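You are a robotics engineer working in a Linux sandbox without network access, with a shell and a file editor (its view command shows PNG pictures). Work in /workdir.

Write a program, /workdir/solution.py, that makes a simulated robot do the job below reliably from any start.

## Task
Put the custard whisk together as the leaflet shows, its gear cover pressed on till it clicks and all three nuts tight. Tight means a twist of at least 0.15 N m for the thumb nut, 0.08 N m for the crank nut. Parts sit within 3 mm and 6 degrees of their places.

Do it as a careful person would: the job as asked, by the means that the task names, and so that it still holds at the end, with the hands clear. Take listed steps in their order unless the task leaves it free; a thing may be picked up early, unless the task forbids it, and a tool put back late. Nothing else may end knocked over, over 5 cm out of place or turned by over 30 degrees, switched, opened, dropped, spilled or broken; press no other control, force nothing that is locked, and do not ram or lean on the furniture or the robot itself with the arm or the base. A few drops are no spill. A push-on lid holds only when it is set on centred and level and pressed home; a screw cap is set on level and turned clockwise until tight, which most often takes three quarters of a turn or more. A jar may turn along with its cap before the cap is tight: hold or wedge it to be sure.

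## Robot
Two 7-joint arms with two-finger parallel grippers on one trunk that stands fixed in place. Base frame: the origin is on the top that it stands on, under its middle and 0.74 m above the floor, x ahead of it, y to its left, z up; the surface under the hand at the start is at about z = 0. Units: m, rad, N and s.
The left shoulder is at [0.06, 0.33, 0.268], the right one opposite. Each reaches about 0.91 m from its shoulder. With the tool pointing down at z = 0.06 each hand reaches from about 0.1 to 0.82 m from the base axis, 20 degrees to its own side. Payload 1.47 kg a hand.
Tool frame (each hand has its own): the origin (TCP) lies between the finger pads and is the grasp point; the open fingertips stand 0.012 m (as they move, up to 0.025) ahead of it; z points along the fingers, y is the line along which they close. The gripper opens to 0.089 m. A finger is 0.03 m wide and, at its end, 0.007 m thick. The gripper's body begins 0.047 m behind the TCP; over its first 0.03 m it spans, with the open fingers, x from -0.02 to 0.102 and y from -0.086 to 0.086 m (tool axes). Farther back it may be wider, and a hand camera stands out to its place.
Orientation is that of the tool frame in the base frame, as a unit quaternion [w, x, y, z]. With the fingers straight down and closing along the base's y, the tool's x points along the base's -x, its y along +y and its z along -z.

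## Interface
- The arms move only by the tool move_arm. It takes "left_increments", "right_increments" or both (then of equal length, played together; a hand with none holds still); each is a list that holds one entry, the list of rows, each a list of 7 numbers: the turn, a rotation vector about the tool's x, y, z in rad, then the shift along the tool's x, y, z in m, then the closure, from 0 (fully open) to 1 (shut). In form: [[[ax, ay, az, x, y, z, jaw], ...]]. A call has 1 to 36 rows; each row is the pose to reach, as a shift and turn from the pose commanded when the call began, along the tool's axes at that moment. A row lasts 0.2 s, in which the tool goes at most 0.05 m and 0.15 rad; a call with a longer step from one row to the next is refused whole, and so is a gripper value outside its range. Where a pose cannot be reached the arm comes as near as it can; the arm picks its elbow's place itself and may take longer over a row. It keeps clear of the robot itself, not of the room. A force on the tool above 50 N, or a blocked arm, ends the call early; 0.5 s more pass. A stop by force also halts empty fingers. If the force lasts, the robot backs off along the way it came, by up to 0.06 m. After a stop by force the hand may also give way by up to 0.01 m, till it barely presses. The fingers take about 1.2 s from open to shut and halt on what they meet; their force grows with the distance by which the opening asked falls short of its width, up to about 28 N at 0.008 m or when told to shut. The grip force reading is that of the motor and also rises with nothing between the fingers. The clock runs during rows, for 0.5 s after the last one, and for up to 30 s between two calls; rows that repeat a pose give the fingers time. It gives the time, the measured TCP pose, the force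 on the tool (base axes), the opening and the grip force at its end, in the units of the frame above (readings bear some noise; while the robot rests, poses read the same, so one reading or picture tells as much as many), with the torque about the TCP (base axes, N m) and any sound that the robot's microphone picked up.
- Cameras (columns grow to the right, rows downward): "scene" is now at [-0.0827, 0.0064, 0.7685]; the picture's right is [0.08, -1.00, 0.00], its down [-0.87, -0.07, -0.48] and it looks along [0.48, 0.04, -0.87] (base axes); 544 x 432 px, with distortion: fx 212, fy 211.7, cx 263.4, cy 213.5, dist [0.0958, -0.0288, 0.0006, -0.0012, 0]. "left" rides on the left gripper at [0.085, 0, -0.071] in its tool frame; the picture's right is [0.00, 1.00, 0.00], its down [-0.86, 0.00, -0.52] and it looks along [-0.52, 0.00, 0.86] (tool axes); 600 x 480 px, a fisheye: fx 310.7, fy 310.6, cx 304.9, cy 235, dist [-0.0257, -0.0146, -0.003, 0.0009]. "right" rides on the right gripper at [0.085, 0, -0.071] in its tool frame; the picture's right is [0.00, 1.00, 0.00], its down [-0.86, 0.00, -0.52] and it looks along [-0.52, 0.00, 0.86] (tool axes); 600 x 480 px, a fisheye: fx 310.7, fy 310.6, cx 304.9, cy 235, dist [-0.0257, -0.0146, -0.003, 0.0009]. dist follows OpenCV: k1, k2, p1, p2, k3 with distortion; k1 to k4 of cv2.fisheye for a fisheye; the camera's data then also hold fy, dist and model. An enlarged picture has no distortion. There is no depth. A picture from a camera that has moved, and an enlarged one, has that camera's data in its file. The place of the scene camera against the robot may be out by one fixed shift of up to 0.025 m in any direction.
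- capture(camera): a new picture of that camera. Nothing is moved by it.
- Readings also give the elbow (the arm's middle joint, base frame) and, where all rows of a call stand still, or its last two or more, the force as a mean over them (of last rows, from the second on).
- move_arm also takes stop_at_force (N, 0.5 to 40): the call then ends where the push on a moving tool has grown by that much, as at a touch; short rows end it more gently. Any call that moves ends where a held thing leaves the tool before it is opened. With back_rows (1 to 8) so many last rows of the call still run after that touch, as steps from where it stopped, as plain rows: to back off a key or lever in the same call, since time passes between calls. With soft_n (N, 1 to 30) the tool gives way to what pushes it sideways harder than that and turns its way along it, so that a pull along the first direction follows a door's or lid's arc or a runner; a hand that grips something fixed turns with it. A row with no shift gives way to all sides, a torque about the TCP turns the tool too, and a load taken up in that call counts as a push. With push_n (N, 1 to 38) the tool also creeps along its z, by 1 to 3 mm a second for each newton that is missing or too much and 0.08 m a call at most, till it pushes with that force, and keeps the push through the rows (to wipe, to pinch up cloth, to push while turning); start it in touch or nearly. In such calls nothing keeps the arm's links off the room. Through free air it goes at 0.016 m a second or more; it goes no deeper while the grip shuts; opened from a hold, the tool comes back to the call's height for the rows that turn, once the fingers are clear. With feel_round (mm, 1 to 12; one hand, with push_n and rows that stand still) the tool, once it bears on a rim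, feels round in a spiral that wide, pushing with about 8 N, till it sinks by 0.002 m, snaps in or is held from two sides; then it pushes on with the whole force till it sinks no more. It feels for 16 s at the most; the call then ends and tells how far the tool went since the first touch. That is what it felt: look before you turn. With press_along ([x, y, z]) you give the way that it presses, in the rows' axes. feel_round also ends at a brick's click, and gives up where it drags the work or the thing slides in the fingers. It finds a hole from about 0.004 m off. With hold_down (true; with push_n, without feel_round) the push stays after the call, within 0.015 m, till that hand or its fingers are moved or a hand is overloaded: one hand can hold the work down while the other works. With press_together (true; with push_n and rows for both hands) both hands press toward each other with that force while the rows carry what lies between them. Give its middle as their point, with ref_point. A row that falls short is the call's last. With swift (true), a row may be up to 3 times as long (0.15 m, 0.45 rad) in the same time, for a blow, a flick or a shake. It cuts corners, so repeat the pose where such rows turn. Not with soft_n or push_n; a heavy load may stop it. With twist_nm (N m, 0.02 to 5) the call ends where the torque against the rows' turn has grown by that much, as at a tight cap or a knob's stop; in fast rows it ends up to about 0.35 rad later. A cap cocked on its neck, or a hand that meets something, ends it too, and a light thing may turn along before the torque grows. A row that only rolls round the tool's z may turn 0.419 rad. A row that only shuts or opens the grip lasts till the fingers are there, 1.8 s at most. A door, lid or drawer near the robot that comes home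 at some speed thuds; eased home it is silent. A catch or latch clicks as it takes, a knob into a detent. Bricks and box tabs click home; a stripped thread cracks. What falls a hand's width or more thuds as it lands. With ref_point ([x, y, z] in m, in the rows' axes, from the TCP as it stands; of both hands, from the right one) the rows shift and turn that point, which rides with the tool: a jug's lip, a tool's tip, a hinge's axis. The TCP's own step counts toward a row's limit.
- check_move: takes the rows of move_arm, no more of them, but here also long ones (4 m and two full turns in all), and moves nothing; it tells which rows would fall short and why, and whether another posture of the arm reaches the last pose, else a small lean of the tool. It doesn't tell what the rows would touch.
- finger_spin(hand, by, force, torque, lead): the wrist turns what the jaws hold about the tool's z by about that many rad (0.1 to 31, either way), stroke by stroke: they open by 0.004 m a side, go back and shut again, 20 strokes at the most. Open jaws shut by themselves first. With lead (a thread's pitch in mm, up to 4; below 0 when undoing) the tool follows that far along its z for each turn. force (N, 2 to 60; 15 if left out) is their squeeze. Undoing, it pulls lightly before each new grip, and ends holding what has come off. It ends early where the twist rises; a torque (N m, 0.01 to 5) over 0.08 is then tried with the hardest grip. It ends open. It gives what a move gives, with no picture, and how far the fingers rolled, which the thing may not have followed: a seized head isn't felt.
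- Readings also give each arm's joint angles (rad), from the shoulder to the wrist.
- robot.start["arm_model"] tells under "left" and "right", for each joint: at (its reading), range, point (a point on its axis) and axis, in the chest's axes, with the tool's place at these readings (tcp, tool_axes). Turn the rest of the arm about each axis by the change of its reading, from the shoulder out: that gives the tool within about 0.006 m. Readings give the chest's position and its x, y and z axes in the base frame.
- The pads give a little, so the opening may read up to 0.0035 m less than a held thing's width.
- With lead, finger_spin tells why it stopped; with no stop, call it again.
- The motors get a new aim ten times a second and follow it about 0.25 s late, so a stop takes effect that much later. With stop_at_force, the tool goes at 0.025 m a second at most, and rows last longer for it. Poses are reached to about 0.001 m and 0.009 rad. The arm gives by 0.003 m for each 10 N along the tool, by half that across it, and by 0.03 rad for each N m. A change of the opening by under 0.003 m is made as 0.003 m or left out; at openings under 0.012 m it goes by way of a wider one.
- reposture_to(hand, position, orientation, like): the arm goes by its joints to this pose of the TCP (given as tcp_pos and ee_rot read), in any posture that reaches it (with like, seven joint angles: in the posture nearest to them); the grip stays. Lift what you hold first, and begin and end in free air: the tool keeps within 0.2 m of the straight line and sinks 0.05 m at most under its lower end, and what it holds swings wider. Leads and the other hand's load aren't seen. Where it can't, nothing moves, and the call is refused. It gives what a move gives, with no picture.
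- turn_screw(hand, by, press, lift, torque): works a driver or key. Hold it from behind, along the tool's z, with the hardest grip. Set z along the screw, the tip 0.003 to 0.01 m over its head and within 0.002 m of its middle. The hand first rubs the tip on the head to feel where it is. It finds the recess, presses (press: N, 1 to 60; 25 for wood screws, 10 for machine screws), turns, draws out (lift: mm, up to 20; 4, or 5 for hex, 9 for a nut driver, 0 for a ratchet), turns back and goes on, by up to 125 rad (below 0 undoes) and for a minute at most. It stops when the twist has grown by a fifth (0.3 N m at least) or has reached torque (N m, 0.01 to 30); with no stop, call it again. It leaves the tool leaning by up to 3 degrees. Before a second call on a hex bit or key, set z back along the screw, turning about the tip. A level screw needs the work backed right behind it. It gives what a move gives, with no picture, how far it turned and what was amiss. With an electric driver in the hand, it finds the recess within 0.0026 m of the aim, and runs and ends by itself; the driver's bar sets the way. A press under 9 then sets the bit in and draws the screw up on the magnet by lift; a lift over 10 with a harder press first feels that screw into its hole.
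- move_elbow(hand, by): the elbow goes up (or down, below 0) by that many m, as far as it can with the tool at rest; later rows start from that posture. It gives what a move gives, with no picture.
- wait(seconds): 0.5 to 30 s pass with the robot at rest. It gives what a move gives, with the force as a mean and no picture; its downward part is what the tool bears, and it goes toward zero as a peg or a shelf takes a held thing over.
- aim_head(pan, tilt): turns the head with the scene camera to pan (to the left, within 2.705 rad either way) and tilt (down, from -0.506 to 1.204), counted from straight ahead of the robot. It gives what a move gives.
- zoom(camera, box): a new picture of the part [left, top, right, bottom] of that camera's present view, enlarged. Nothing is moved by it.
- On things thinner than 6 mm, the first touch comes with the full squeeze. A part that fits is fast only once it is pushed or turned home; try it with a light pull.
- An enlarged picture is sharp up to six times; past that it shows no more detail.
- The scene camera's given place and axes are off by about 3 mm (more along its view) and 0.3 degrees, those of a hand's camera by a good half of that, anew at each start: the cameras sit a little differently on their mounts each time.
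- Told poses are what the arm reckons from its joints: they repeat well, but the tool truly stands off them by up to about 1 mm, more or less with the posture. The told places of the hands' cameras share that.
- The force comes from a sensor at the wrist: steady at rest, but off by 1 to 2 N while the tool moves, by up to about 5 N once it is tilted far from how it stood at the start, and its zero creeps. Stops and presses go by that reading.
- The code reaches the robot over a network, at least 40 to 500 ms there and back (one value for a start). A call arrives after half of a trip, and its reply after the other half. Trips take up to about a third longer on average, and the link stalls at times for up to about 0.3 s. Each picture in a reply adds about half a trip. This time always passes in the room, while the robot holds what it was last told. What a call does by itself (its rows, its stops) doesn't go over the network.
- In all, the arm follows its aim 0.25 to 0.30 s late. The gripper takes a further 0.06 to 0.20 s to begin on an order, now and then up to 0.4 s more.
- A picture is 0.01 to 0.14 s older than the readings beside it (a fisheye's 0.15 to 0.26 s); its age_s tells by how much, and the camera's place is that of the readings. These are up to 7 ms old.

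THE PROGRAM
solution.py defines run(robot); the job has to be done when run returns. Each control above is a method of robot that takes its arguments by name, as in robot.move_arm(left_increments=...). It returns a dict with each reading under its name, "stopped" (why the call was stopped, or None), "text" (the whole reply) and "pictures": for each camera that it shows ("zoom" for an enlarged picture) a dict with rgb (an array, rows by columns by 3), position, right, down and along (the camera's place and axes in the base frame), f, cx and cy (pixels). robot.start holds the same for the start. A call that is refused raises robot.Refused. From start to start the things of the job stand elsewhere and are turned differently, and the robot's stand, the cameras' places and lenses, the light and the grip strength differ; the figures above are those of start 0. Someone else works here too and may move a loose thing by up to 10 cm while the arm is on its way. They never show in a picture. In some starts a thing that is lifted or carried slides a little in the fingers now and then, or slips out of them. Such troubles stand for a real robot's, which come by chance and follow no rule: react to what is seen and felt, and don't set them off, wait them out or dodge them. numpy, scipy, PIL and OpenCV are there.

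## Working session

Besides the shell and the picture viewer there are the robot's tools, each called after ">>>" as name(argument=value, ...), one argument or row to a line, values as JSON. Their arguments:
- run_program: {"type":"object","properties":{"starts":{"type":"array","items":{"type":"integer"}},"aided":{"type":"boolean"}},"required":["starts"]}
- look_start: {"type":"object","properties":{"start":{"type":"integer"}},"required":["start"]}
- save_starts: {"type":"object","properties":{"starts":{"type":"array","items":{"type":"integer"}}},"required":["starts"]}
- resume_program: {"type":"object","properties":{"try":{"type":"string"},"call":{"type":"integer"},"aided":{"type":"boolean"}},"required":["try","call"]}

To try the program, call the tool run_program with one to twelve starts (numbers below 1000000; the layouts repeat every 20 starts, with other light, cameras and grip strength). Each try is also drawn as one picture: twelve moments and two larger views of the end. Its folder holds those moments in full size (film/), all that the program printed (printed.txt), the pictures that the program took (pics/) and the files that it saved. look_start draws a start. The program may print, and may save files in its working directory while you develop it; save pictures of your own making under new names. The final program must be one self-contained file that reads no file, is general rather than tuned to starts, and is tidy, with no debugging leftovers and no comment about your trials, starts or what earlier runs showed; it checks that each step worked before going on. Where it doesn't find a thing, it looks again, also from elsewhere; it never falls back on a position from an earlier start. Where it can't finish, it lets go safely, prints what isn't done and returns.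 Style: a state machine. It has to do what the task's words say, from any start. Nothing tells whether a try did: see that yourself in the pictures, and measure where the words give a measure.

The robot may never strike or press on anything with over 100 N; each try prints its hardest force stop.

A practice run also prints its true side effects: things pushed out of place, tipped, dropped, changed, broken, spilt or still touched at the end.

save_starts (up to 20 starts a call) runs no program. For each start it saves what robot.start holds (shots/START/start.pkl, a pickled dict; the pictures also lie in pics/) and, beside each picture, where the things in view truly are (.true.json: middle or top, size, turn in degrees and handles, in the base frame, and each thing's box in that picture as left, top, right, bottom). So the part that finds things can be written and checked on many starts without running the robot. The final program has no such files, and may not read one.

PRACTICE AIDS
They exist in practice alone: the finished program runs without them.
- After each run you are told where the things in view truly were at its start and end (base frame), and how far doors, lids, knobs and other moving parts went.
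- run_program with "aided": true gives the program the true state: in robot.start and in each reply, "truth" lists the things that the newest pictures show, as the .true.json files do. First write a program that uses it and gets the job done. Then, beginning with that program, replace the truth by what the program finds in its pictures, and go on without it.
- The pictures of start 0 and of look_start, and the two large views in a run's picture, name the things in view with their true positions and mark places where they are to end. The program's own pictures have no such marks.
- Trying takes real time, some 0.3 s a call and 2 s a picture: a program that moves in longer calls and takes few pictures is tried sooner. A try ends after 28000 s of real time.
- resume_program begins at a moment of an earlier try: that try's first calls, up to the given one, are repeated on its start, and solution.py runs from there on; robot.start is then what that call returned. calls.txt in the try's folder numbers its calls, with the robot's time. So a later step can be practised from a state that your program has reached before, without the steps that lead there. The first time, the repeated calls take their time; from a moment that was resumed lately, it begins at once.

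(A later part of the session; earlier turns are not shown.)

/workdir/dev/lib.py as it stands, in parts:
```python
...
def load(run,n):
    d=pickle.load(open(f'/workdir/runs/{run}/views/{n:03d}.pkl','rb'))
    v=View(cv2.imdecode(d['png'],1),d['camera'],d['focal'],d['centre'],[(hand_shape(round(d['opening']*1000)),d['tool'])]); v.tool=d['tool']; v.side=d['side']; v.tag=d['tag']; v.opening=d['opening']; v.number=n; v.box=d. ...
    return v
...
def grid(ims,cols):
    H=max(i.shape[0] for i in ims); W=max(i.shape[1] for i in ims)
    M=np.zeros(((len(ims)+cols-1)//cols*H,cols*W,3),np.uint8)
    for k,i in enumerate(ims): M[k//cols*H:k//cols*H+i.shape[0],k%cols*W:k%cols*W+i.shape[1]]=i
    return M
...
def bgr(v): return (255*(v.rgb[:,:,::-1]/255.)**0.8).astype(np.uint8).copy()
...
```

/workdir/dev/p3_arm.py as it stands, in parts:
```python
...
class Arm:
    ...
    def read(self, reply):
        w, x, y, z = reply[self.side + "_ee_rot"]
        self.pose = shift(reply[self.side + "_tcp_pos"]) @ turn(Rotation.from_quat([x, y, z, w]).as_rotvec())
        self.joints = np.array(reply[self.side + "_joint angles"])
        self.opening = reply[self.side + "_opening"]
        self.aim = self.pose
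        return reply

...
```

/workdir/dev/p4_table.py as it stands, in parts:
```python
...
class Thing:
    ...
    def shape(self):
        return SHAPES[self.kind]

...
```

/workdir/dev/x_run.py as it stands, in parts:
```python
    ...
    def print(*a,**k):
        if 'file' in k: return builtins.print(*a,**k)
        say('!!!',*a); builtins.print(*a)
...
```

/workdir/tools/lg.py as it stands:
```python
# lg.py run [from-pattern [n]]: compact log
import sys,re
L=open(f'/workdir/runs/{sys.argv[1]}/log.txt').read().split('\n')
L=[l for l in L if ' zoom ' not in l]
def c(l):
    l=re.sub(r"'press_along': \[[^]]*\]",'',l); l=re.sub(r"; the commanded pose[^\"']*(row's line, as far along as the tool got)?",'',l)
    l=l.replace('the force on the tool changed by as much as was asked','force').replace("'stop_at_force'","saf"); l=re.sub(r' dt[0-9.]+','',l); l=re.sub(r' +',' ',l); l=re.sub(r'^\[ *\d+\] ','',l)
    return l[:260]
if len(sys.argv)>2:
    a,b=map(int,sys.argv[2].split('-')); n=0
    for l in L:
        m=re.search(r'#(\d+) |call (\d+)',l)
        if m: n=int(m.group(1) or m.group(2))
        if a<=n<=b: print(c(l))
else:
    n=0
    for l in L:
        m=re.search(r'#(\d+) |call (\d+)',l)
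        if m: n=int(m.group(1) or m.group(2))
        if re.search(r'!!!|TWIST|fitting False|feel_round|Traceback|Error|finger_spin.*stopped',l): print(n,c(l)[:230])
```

```bash
cd /workdir; python3 tools/lg.py 013_start29 40-57; python3 tools/lg.py 013_start33 38-48; ls runs/013_start29/fits | tail -5;  ls runs/013_start33/fits | tail -12; cat tools/sf.py; cat dev/p2_vision.py
```

```text
== choose beater call 40
== look beater call 40
#41 L 10 [453. 229.5 136. ] F [-0.3 0.2 -0.3] M [-0.03 -0.05 0. ] op88.9 q7 -1.11 
look beater [0.46] [463.3 297. 27.9] t91.6 y-100.8
== plan beater call 42
plan left fitting True cost 1.56 open 26 pitch 70 [447.3 209.7 41.6] t158.4 y-100.4
== pick beater call 42
#43 L 20 [445.5 201.8 152.5] F [ 0.3 -0.1 0. ] M [0. 0.05 0.02] op25.6 q7 1.58 
#44 L 8 [444.1 195.7 79.1] F [ 0.3 -0.3 -0.1] M [0.05 0.04 0.03] op25.6 q7 2.29 
pick beater [0.45 0.47] [463.6 297.6 28.1] t92.0 y-100.7
moved 0.7 mm 0.4 deg
#46 L 3 [445.6 202.2 61.5] F [-0.1 0.2 -0.3] M [-0.01 -0.01 0.01] op25.6 q7 2.32 
#47 L 9 {saf: 6} [447.8 210.6 41.5] F [ 0.2 0.2 -0.1] M [-0.02 0.04 0.03] op25.6 q7 2.35 
#48 L 1 [447.7 210.4 41.4] F [0.2 0.4 0.1] M [-0.06 0.05 0.03] op7.9 q7 2.37 
#49 L 7 [447.2 210.7 86.5] F [ 0.2 0.1 -0.6] M [-0.03 0.04 0.03] op7.9 q7 2.26 
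== carry beater call 49
#50 L 18 [384.3 100.9 207.1] F [0.4 0.1 0.1] M [ 0.06 0.01 -0.18] op7.9 q7 0.73 
held beater [0.43] [383.8 83.5 118.3] t0.7 y-88.5
grip change 1 [ 0.05 -0.06 1.33] [-0.06 -0.32 0.05]
whisk [0.46] [384.3 48.1 -0.3] t0.3 y91.5
== align beater call 51
#52 L 4 [384.2 101.4 123.2] F [ 0.4 -0.2 0.3] M [ 0.11 0.01 -0.17] op7.9 q7 0.45 
held beater [0.11] [384.5 82.7 34. ] t2.5 y-88.2
grip change 28 [-0.85 -0.29 4. ] [-0.02 -3.44 -0.18]
!!! beater: it is not to be made out in the fingers
== recover beater call 53
#54 wait {'seconds': 1} []
#55 L 7 {saf: 20} [383.7 101.7 163.5] F [ 0.7 0.1 -0.1] M [ 0.03 0.03 -0.21] op7.9 q7 0.58 
== put_down beater call 55
!!! beater: there is no place to put it down
== recover beater call 55
#56 wait {'seconds': 1} []
#57 L 7 {saf: 20} [383.5 101.9 203.2] F [ 0.6 0. -0.1] M [ 0.04 0.02 -0.2 ] op7.9 q7 0.72 
== put_down beater call 57
!!! beater: there is no place to put it down
== recover beater call 57
#38 L 1 [307.8 -6.4 106.1] F [-0.2 -0.4 -0.5] M [ 0.08 -0.06 0.01] op16.9 q7 -0.30 
#39 L 7 [306.9 -26.1 163. ] F [-0.4 -0.6 -0.6] M [ 0.11 -0.09 0. ] op16.9 q7 -0.34 
== check beater call 39
whisk [0.54] [309.5 35.5 0.3] t0.1 y87.4
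seated beater [0.28] [307.3 -3.2 10.4] t0.3 y-92.9
sits [ 1.2 -0.4 -0.3] t0.4 y-0.2
== choose beater call 40
== look beater call 40
#41 L 10 [387.9 217.4 128.8] F [-0.1 -0.3 0. ] M [ 0.04 -0.03 0.01] op88.9 q7 -1.11 
look beater [0.21] [388.6 183.7 21.1] t89.8 y126.2
== search beater call 42
!!! beater: the beater is not where it was
#43 L 16 [423.1 236.2 201.5] F [-0.2 -0.1 -0.4] M [ 0.01 -0.02 0.01] op88.9 q7 0.15 
beater [0.3] [390.8 457.2 10.4] t78.5 y-73.3
beater [0.27] [389.3 269.9 12.4] t75.7 y-43.2
beater [0.26] [234. 293.7 20.7] t72.6 y110.5
beater [0.17] [139.9 184.4 9.2] t64.9 y55.3
beater [0.17] [264. 193.5 49. ] t109.8 y34.6
== choose beater call 44
== look beater call 44
#45 L 8 [416. 407.9 128.7] F [0. 0. 0.3] M [ 0. -0.02 0. ] op88.9 q7 -0.19 
look beater [0.22] [388.9 456.2 7.1] t83.0 y-69.9
== search beater call 46
!!! beater: the beater is not where it was
#47 L 16 [396.9 442.7 202.2] F [-0.1 -0.1 0.2] M [ 0.01 -0.03 -0.01] op88.9 q7 1.01 
beater [0.25] [352.1 403.5 27.8] t99.6 y143.5
beater [0.25] [230.8 449.2 11.9] t68.4 y-59.8
beater [0.21] [395.6 287.4 31.1] t90.4 y-47.6
beater [0.2] [534.8 208.5 26.1] t96.1 y-145.9
beater [0.16] [257.3 393.4 54.8] t117.3 y-97.4
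== choose beater call 48
== look beater call 48
021_look_beater.jpg
022_pick_beater.jpg
023_held_beater.jpg
023_whisk.jpg
024_held_beater.jpg
019_whisk.jpg
020_seated_beater.jpg
020_whisk.jpg
021_look_beater.jpg
023_look_beater.jpg
025_look_beater.jpg
027_look_beater.jpg
029_look_beater.jpg
031_look_beater.jpg
033_look_beater.jpg
047_look_beater.jpg
061_look_beater.jpg
# sf.py run cols size pattern...  montage of fit overlays
import sys,glob,cv2,numpy as np
run,cols,N=sys.argv[1],int(sys.argv[2]),int(sys.argv[3]); fs=[]
for p in sys.argv[4:]: fs+=sorted(glob.glob(f'/workdir/runs/{run}/fits/*{p}*'))
M=np.zeros(((len(fs)+cols-1)//cols*N,cols*N,3),np.uint8)
for k,f in enumerate(fs):
    im=cv2.imread(f); s=N/max(im.shape[:2]); im=cv2.resize(im,None,fx=s,fy=s,interpolation=cv2.INTER_AREA)[:N,:N]
    M[k//cols*N:k//cols*N+im.shape[0],k%cols*N:k%cols*N+im.shape[1]]=im
cv2.imwrite('/workdir/v/a.png',M)
# ---------------------------------------------------------------------------------------------
# Pictures, and fitting a shape's edges to them
# ---------------------------------------------------------------------------------------------

class View:
    """A picture without distortion and its camera's pose (x right, y down, z along the view)."""

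    def __init__(self, rgb, camera, focal, centre, blockers=(), white=None):
        self.rgb, self.camera, self.focal, self.centre = rgb, camera, focal, np.array(centre, float)
        self.blockers, self.white = list(blockers), white
        self.maps = {}

    def behind(self, blockers):
        """The same picture, with more shapes that may stand in the way."""
        view = View(self.rgb, self.camera, self.focal, self.centre, self.blockers + blockers, self.white)
        view.maps = self.maps
        return view

    @property
    def eye(self):
        return self.camera[:3, 3]

    def project(self, points):
        local = apply(inverse(self.camera), points)
        depth = np.maximum(local[..., 2:], 1e-3)
        return self.centre + self.focal * local[..., :2] / depth, depth[..., 0]

    def ray(self, pixels):
        flat = (np.asarray(pixels, float) - self.centre) / self.focal
        return unit(np.concatenate([flat, np.ones_like(flat[..., :1])], -1) @ self.camera[:3, :3].T)

    def on_plane(self, pixels, height):
        ray = self.ray(pixels)
        return self.eye + ray * (height - self.eye[2]) / np.minimum(ray[..., 2:], -1e-3)

    def inside(self, pixels, border=3):
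        return ((pixels > border) & (pixels < np.array(self.rgb.shape[1::-1]) - 1 - border)).all(-1)

    def sees(self, points):
        free = self.inside(self.project(points)[0])
        for shape, pose in self.blockers:
            middle = apply(pose, shape.middle) - self.eye
            near = free & (np.linalg.norm(np.cross(unit(points - self.eye), middle), axis=1) < shape.radius)
            if near.any():
                local = inverse(pose)
                free[near] = ~shape.hides(apply(local, points[near]), apply(local, self.eye))
        return free

    def tensor(self, blur):
        """The colour gradient's outer product at each pixel."""
        if blur not in self.maps:
            image = cv2.GaussianBlur(np.log(self.rgb.astype(np.float32) + 20), (0, 0), blur)
            gx, gy = (cv2.Sobel(image, cv2.CV_32F, *order, scale=blur / 8) for order in ((1, 0), (0, 1)))
            self.maps[blur] = np.dstack([(gx * gx).mean(2), (gx * gy).mean(2), (gy * gy).mean(2)])
        return self.maps[blur]

    def silhouette(self, shapes):
        mask = np.zeros(self.rgb.shape[:2], np.uint8)
        for shape, pose in shapes:
            for lump in shape.lumps if len(shape.lumps) < 11 else [shape.corners]:
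                pixels = np.clip(self.project(apply(pose, lump))[0], -2e4, 2e4)
                cv2.fillConvexPoly(mask, cv2.convexHull(pixels.astype(np.int32)), 1)
        return mask

    def chroma(self):
        """Each pixel's red and blue against its green, and its green, as logarithms."""
        red, green, blue = cv2.split(np.log(cv2.GaussianBlur(self.rgb.astype(np.float32), (0, 0), 1.2) + 4))
        return red - green, blue - green, green

    def tint(self, name):
        """From 0 to 1, where the picture has this colour; busy is where edges run in all directions."""
        if name not in self.maps:
            warm, cool, light = self.chroma()
            warm, cool = warm - self.white[0], cool - self.white[1]
            per_mm = MM * self.focal / self.eye[2]
            small = cv2.resize(light, None, fx=0.25 / per_mm, fy=0.25 / per_mm, interpolation=cv2.INTER_AREA)
            light -= cv2.resize(cv2.morphologyEx(small, cv2.MORPH_CLOSE, np.ones((11, 11))), light.shape[::-1])
            red = warm > 0.7
            yellow = ~red & (cool < np.clip(-0.2 - 1.6 * warm, -0.68, -0.3))
            dark = (light < -0.7) & (cool > -0.2) & (warm < 0.2)
            tensor = self.tensor(1.1)
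            tensor = tensor / (tensor[..., :1] + tensor[..., 2:] + 0.045 ** 2)
            xx, xy, yy = cv2.split(cv2.GaussianBlur(tensor, (0, 0), min(3 * per_mm, 8)))
            tints = {"red": red, "yellow": yellow, "dark": dark, "blue": ~dark & (cool - warm > 0.08),
                     "ivory": (light > -0.4) & (np.abs(warm) < 0.1) & (np.abs(cool) < 0.15),
                     "wood": ~red & ~yellow & (warm > 0.1) & (cool < -0.2),
                     "busy": np.clip(5 * (xx + yy - np.hypot(xx - yy, 2 * xy)) - 0.15, 0, 1)}
            self.maps.update({key: tint.astype(np.float32) for key, tint in tints.items()})
        return self.maps[name]

    def aimed(self, point, reach, size):
        """The part of the picture round a point, as a camera aimed at that point would take it."""
        camera = placed(turn(swing(self.camera[:3, 2], point - self.eye)) @ self.camera, self.eye)
        view = View(None, camera, size / 2 * norm(point - self.eye) / reach, [size / 2] * 2, self.blockers, self.white)
        grid = np.dstack(np.meshgrid(np.arange(size), np.arange(size)))
        pixels = self.project(self.eye + view.ray(grid))[0].astype(np.float32)
        shrink = np.linalg.norm(pixels[size // 2, size // 2 + 1] - pixels[size // 2, size // 2])
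        rgb = cv2.GaussianBlur(self.rgb, (0, 0), max(0.4 * shrink, 0.3))
        view.rgb = cv2.remap(rgb, pixels, None, cv2.INTER_LINEAR, borderMode=cv2.BORDER_REPLICATE)
        return view


def edge_strength(tensor, nx, ny):
    """The gradient across an edge with this normal, less that along it."""
    xx, xy, yy = tensor[..., 0], tensor[..., 1], tensor[..., 2]
    across = np.maximum(xx * nx * nx + 2 * xy * nx * ny + yy * ny * ny, 0)
    return np.sqrt(across) - 1.3 * np.sqrt(np.maximum(xx + yy - across, 0))


def match_edges(view, pixels, normals, reach):
    """For each pixel, the offset along its normal to the likeliest edge, and how clear that edge is."""
    blur = 1.1 if reach < 5 else 1.8 if reach < 12 else 3.0
    step = 0.6 * blur
    offsets = np.arange(-int(reach / step) - 1, int(reach / step) + 2) * step
    line = (pixels[:, None] + offsets[None, :, None] * normals[:, None]).astype(np.float32)
    tangent = (normals[:, None, ::-1] * [1, -1] * 1.5 * blur).astype(np.float32)
    tensor = sum(cv2.remap(view.tensor(blur), line + k * tangent, None, cv2.INTER_LINEAR) for k in (-1, 0, 1)) / 3
    strength = edge_strength(tensor, normals[:, :1], normals[:, 1:])
    left, middle, right = strength[:, :-2], strength[:, 1:-1], strength[:, 2:]
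    clear = np.where((middle >= left) & (middle > right) & (middle > 0.004), middle / (np.abs(middle) + 0.02), 0)
    best = (clear * np.exp(-1.2 * (offsets[1:-1] / reach) ** 2)).argmax(1)
    rows = np.arange(len(best))
    left, middle, right = left[rows, best], middle[rows, best], right[rows, best]
    finer = 0.5 * (left - right) / np.minimum(left + right - 2 * middle, -1e-9)
    return offsets[best + 1] + np.clip(finer, -0.5, 0.5) * step, clear[rows, best]


@dataclass
class Fit:
    pose: np.ndarray
    scores: np.ndarray
    lengths: np.ndarray
    slips: np.ndarray

    @property
    def score(self):
        """The share of the edges in sight that were found."""
        return float(np.average(self.scores, weights=self.lengths + 1e-6))

    @property
    def support(self):
        """The length of edge found, less a toll on that looked for; this ranks poses of one part."""
        return float(np.mean(self.lengths * (self.scores - 0.25)))


def visible_edges(shape, pose, view, most, least=0.3):
    index, weight = shape.seen_from(apply(inverse(pose), view.eye), most)
    free = view.sees(apply(pose, shape.points[index]))
    length = max(weight[free].sum(), least * weight.sum(), 1e-9)
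    return index[free], weight[free] / length, length


def edge_normals(view, points, tangents):
    pixels, depth = view.project(points)
    along = unit(view.project(points + 0.1 * MM * tangents)[0] - pixels)
    return pixels, along[:, ::-1] * [1, -1], depth


def fit_edges(shape, pose, views, reach, loose, axes=np.eye(3), play=0.01 * MM, most=600, least=0.3):
    """Moves the shape until its edges lie on those in the views.

    reach: how far off the first pose may be. loose: the spread allowed round it, as shift and turn (one value
    or three, along the given axes). play: how far each view's camera may stand off its told place.
    most: the number of edge points to try. least: the share of the edges that must be in sight for a full score.
    """
    first, count = pose, 6 + 2 * len(views)
    spread = np.r_[np.ones(3) * loose[0], np.ones(3) * loose[1]]
    prior = np.zeros((count, count))
    prior[:6, :6] = np.kron(np.eye(2), axes) @ np.diag(spread ** -2) @ np.kron(np.eye(2), axes).T
    prior[6:, 6:] = np.eye(count - 6) * play ** -2
    slips, scores = np.zeros((len(views), 2)), np.zeros(len(views))
    for stage, share in enumerate((1, 1, 0.7, 0.5, 0.35, 0.25, 0.15, 0.1, 0, 0)):
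        if stage % 3 == 0:
            seen = [visible_edges(shape, pose, view, most, least) for view in views]
        pivot = apply(pose, shape.middle)
        terms = []
        for k, (view, (index, weight, _)) in enumerate(zip(views, seen)):
            if len(index) < 5:
                scores[k] = 0.0
                continue
            points = apply(pose, shape.points[index])
            pixels, normals, depth = edge_normals(view, points, shape.tangents[index] @ pose[:3, :3].T)
            scale = view.focal / depth
            window = max(share * reach * scale.mean(), 2.2, 0.25 * MM * scale.mean())
            offset, clear = match_edges(view, pixels + slips[k] * scale.mean(), normals, window)
            scores[k] = float(weight @ (clear * np.exp(-(offset / window / 0.55) ** 2)))
            slope = (pixels - view.centre) / view.focal
            push = np.c_[normals, -(normals * slope).sum(1)] @ view.camera[:3, :3].T
            jacobian = np.zeros((len(index), count))
            jacobian[:, :6] = np.c_[push, np.cross(points - pivot, push)]
            jacobian[:, 6 + 2 * k:8 + 2 * k] = normals
            terms.append((jacobian, offset / scale, weight * clear, 0.35 * window / scale.mean()))
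        state = np.r_[pivot - apply(first, shape.middle), rotvec_of(pose @ first.T), slips.ravel()]
        step = np.zeros(count)
        for _ in range(4):
            hessian, gradient = prior.copy(), -prior @ state
            for jacobian, offset, weight, noise in terms:
                weight = 60 * weight / (noise ** 2 + (offset - jacobian @ step) ** 2)
                hessian += jacobian.T @ (jacobian * weight[:, None])
                gradient += jacobian.T @ (offset * weight)
            step = np.linalg.solve(hessian, gradient)
        pose = shift(pivot + step[:3]) @ turn(step[3:6]) @ shift(-pivot) @ pose
        slips += step[6:].reshape(-1, 2)
    return Fit(pose, scores, np.array([length for _, _, length in seen]), slips)


def stitched(left, right):
    """One wide picture from two enlarged ones that were taken from the same place."""
    spans = [(np.array([[0, 0], view.rgb.shape[1::-1]]) - view.centre) * left.focal / view.focal for view in (left, right)]
    low = np.array([spans[0][0, 0], max(span[0, 1] for span in spans)])
    size = (np.array([spans[1][1, 0], min(span[1, 1] for span in spans)]) - low - 1).astype(int)
    halves = []
    for view in (left, right):
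        scale = left.focal / view.focal
        halves.append(cv2.warpAffine(view.rgb, np.c_[np.eye(2) * scale, -low - view.centre * scale], tuple(size)))
    first, last = int(spans[1][0, 0] - low[0]) + 3, int(spans[0][1, 0] - low[0]) - 3
    gain = np.sqrt(halves[1][:, first:last].mean((0, 1)) / halves[0][:, first:last].mean((0, 1)))
    share = np.clip((np.arange(size[0]) - first) / (last - first), 0, 1)[None, :, None]
    rgb = np.clip(halves[0] * gain * (1 - share) + halves[1] / gain * share, 0, 255).astype(np.uint8)
    return View(rgb, left.camera, left.focal, -low, left.blockers, left.white)


def table_colour(views):
    """The bare table's chroma: that of the bluer half of what the views show of the work area."""
    samples = []
    for view in views:
        pixels = view.project(GRID[::3, ::3].reshape(-1, 3))[0]
        columns, rows = pixels[view.inside(pixels)].astype(int).T
        samples.append(np.c_[tuple(plane[rows, columns] for plane in view.chroma()[:2])])
    samples = np.vstack(samples)
    return np.median(samples[samples[:, 1] > np.percentile(samples[:, 1], 45)], axis=0)
```

```bash
cd /workdir; python3 - <<'E'
exec(open('/workdir/dev/lib.py').read())
ims=[cv2.imread(f) for f in ['runs/013_start29/fits/024_held_beater.jpg','runs/013_start33/fits/021_look_beater.jpg']]
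ims.append(bgr(load('013_start33',22)))
ims+= [cv2.imread(f) for f in sorted(glob.glob('runs/013_start24/fits/*thumb_nut.jpg'))[5:8]]
print(sorted(glob.glob('runs/013_start24/fits/*thumb_nut.jpg'))[5:8])
ims=[cv2.resize(i,(520,int(520*i.shape[0]/i.shape[1])),interpolation=cv2.INTER_AREA)[:520] for i in ims]
cv2.imwrite('v/a.png',grid(ims,3))
E
sed -n 1,95p dev/p1b_parts.py; sed -n '124,171p' dev/p1b_parts.py | head -30
```

```text
['runs/013_start24/fits/047_look_thumb_nut.jpg', 'runs/013_start24/fits/048_pick_thumb_nut.jpg', 'runs/013_start24/fits/049_held_thumb_nut.jpg']
# ---------------------------------------------------------------------------------------------
# The gripper
# ---------------------------------------------------------------------------------------------

WIDEST = 88.8 * MM


def tip_reach(opening):
    """How far the fingertips stand ahead of the TCP; they swing forward on their links as they shut."""
    return np.sqrt((55 * MM) ** 2 - (opening / 2 - 9 * MM) ** 2) - 30.7 * MM


@lru_cache(None)
def hand_boxes(opening):
    """The hand at an opening (mm) as boxes in the tool's frame: x0, x1, y0, y1, z0, z1 in mm."""
    y, z = opening / 2, tip_reach(opening * MM) / MM
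    finger = [(-15, 15, y, y + 8.5, z - 14, z), (-15, 15, y, y + 13, z - 38, z - 14),
              (-17, 17, y + 2, y + 24, z - 51, z - 38), (-20, 20, y + 4, y + 36, z - 75, z - 51)]
    other = [(x0, x1, -y1, -y0, z0, z1) for x0, x1, y0, y1, z0, z1 in finger]
    body = [(-21, 21, -62, 62, -77, -47), (-40, 40, -66, 66, -150, -77), (40, 104, -46, 46, -150, -52),
            (-46, 46, -46, 46, -260, -150)]
    return np.array(finger + other + body, float)


@lru_cache(None)
def hand_points(opening):
    low, high = hand_boxes(opening)[:, None, ::2], hand_boxes(opening)[:, None, 1::2]
    return (low + (high - low) * np.array(list(itertools.product((0, 0.5, 1), repeat=3)))).reshape(-1, 3) * MM


@lru_cache(None)
def hand_shape(opening):
    return Shape([block(*(box + [-1, 1, -1, 1, -1, 1])) for box in hand_boxes(opening)[:10]], spacing=100)


def finger_outline():
    """The open fingers' outline as the hand's camera sees it."""
    lines = [((-13.56, 44.4, -22), (-13.56, 44.49, 9)), ((-12, 44.4, 9.57), (12, 44.4, 9.71)),
             ((15, 52.47, -3), (15, 52.43, 9)), ((15, 47.5, 10.37), (15, 50.5, 10.37)),
             ((15, 53.42, -23), (15, 53.37, -8))]
    rims = [(np.array(line) * [1, side, 1], unit(EX - EZ)) for line in lines for side in (1, -1)]
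    return Shape([], rims, [block(-1, 1, -1, 1, 20, 22)], spacing=0.3)


# ---------------------------------------------------------------------------------------------
# The whisk's parts and what else stands on the table (mm; z up from each thing's underside)
# ---------------------------------------------------------------------------------------------

def teeth(root, count, phase):
    def section(z, share, tip):
        side = np.array([[root - 1, 1.63 * share, z], [root + 2.6, 1.63 * share, z], [tip, 0.63 * share, z]])
        return np.vstack([side * [1, -1, 1], side[::-1]])

    tooth = [section(0, 0.37, root + 4.55), section(2, 1, root + 5.05),
             section(10, 1, root + 5.05), section(12, 0.37, root + 4.55)]
    return [[apply(spin(phase + k * 2 * np.pi / count), loop) for loop in tooth] for k in range(count)]


def nut_shape(radius, boss, height):
    profile = [(boss, 0), (boss, 5.2), (radius, 5.9), (radius, height - 0.7), (radius - 0.8, height)]
    return Shape([lathe(profile)], [(circle(3.3, height), EZ), (circle(3.3, 0), -EZ)])


def beater_shape():
    loop = [(3, 24), (13, 25.3), (19.5, 32.3), (19.5, 50), (13, 60), (3, 64)]
    wires = [wire(*[heading(angle) * radius + EZ * z for radius, z in ends], 1.25)
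             for angle in np.radians([45, 135, 225, 315]) for ends in zip(loop, loop[1:])]
    return Shape([lathe([(3, 0), (3.95, 1.2), (3.95, 85.5)], 24), SQUARE_TIP, *wires])


def bridge_shape():
    holes = [(circle(radius, z, at=(side * x, 0)), EZ)
             for radius, x, z in ((3.2, STUD_X, 10), (4.17, SOCKET_X, 14)) for side in (1, -1)]
    return Shape([block(-105, 105, -29, 29, 0, 10), block(-55.3, 55.3, -26, 26, 10, 14),
                  lathe([(4, 14), (4, 48.3)], 24), lathe([(3, 48.3), (3, 60.8), (2, 62.3)], 24)], holes)


def jar_shape():
    lofts, rims = [], [(circle(68.7, LUG_TOP, 72), EZ)]
    for side in (1, -1):
        lofts += [block(*sorted((side * 68, side * 101.8)), -13.75, 13.75, 66.5, LUG_TOP),
                  lathe([(3, LUG_TOP), (3, 103.5), (2, 105)], 24, (side * STUD_X, 0)),
                  lathe([(9.9, SOCKET_FLOOR), (9.9, SOCKET_TOP)], at=(side * SOCKET_X, 0))]
        rims.append((circle(7.4, SOCKET_TOP, at=(side * SOCKET_X, 0)), EZ))
    ring = [[apply(spin(k * np.pi / 10), loop) for loop in block(65, 68.4, -10.8, 10.8, 65, LUG_TOP - 0.5)]
            for k in range(20)]
    return Shape(lofts, rims, ring, walls=[circle(68.5, z, 72) for z in (2, 18, 34, 50)])


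def leaflet_shape():
    """A sheet that leans back on a prop; its origin is the middle of its lower edge."""
    def on_sheet(*points):
        return np.array([[up * np.cos(62 * DEG), across, up * np.sin(62 * DEG)] for across, up in points])

    lines = [on_sheet((-202, up), (202, up)) for up in (8, 98, 188)]
    "block": Shape([block(-20, 20, -65, 65, 0, 18)], [(circle(4.3, 18, at=(0, y)), EZ) for y in (45, -45)]),
}


def rests(azimuths, *bases, period=360):
    """Orientations: each base one, turned round the vertical in so many steps."""
    return [spin(k * period * DEG / azimuths) @ base for base in bases for k in range(azimuths)]


def leaning(tilts, rolls=(0,), step=20):
    """Orientations of a round part whose axis leans by these angles, to any side."""
    return [pose for tilt in tilts for pose in rests(max(1, round(360 * np.sin(tilt * DEG) / step)),
                                                     *[turn(EY * tilt * DEG) @ spin(roll * DEG) for roll in rolls])]


@dataclass
class Kind:
    """What there is to know of a loose part to find it.

    spread: the size of its patch of colour. slack: how far its middle may be from that patch's.
    rests: the ways in which it may lie. sure: the least score of a true fit, seen from close by."""
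    count: int
    tint: str
    spread: float
    slack: float
    rests: list
    sure: float = 0.3


NUT_RESTS = leaning((0, 20, 40, 62, 90, 115, 140, 160, 180))
```

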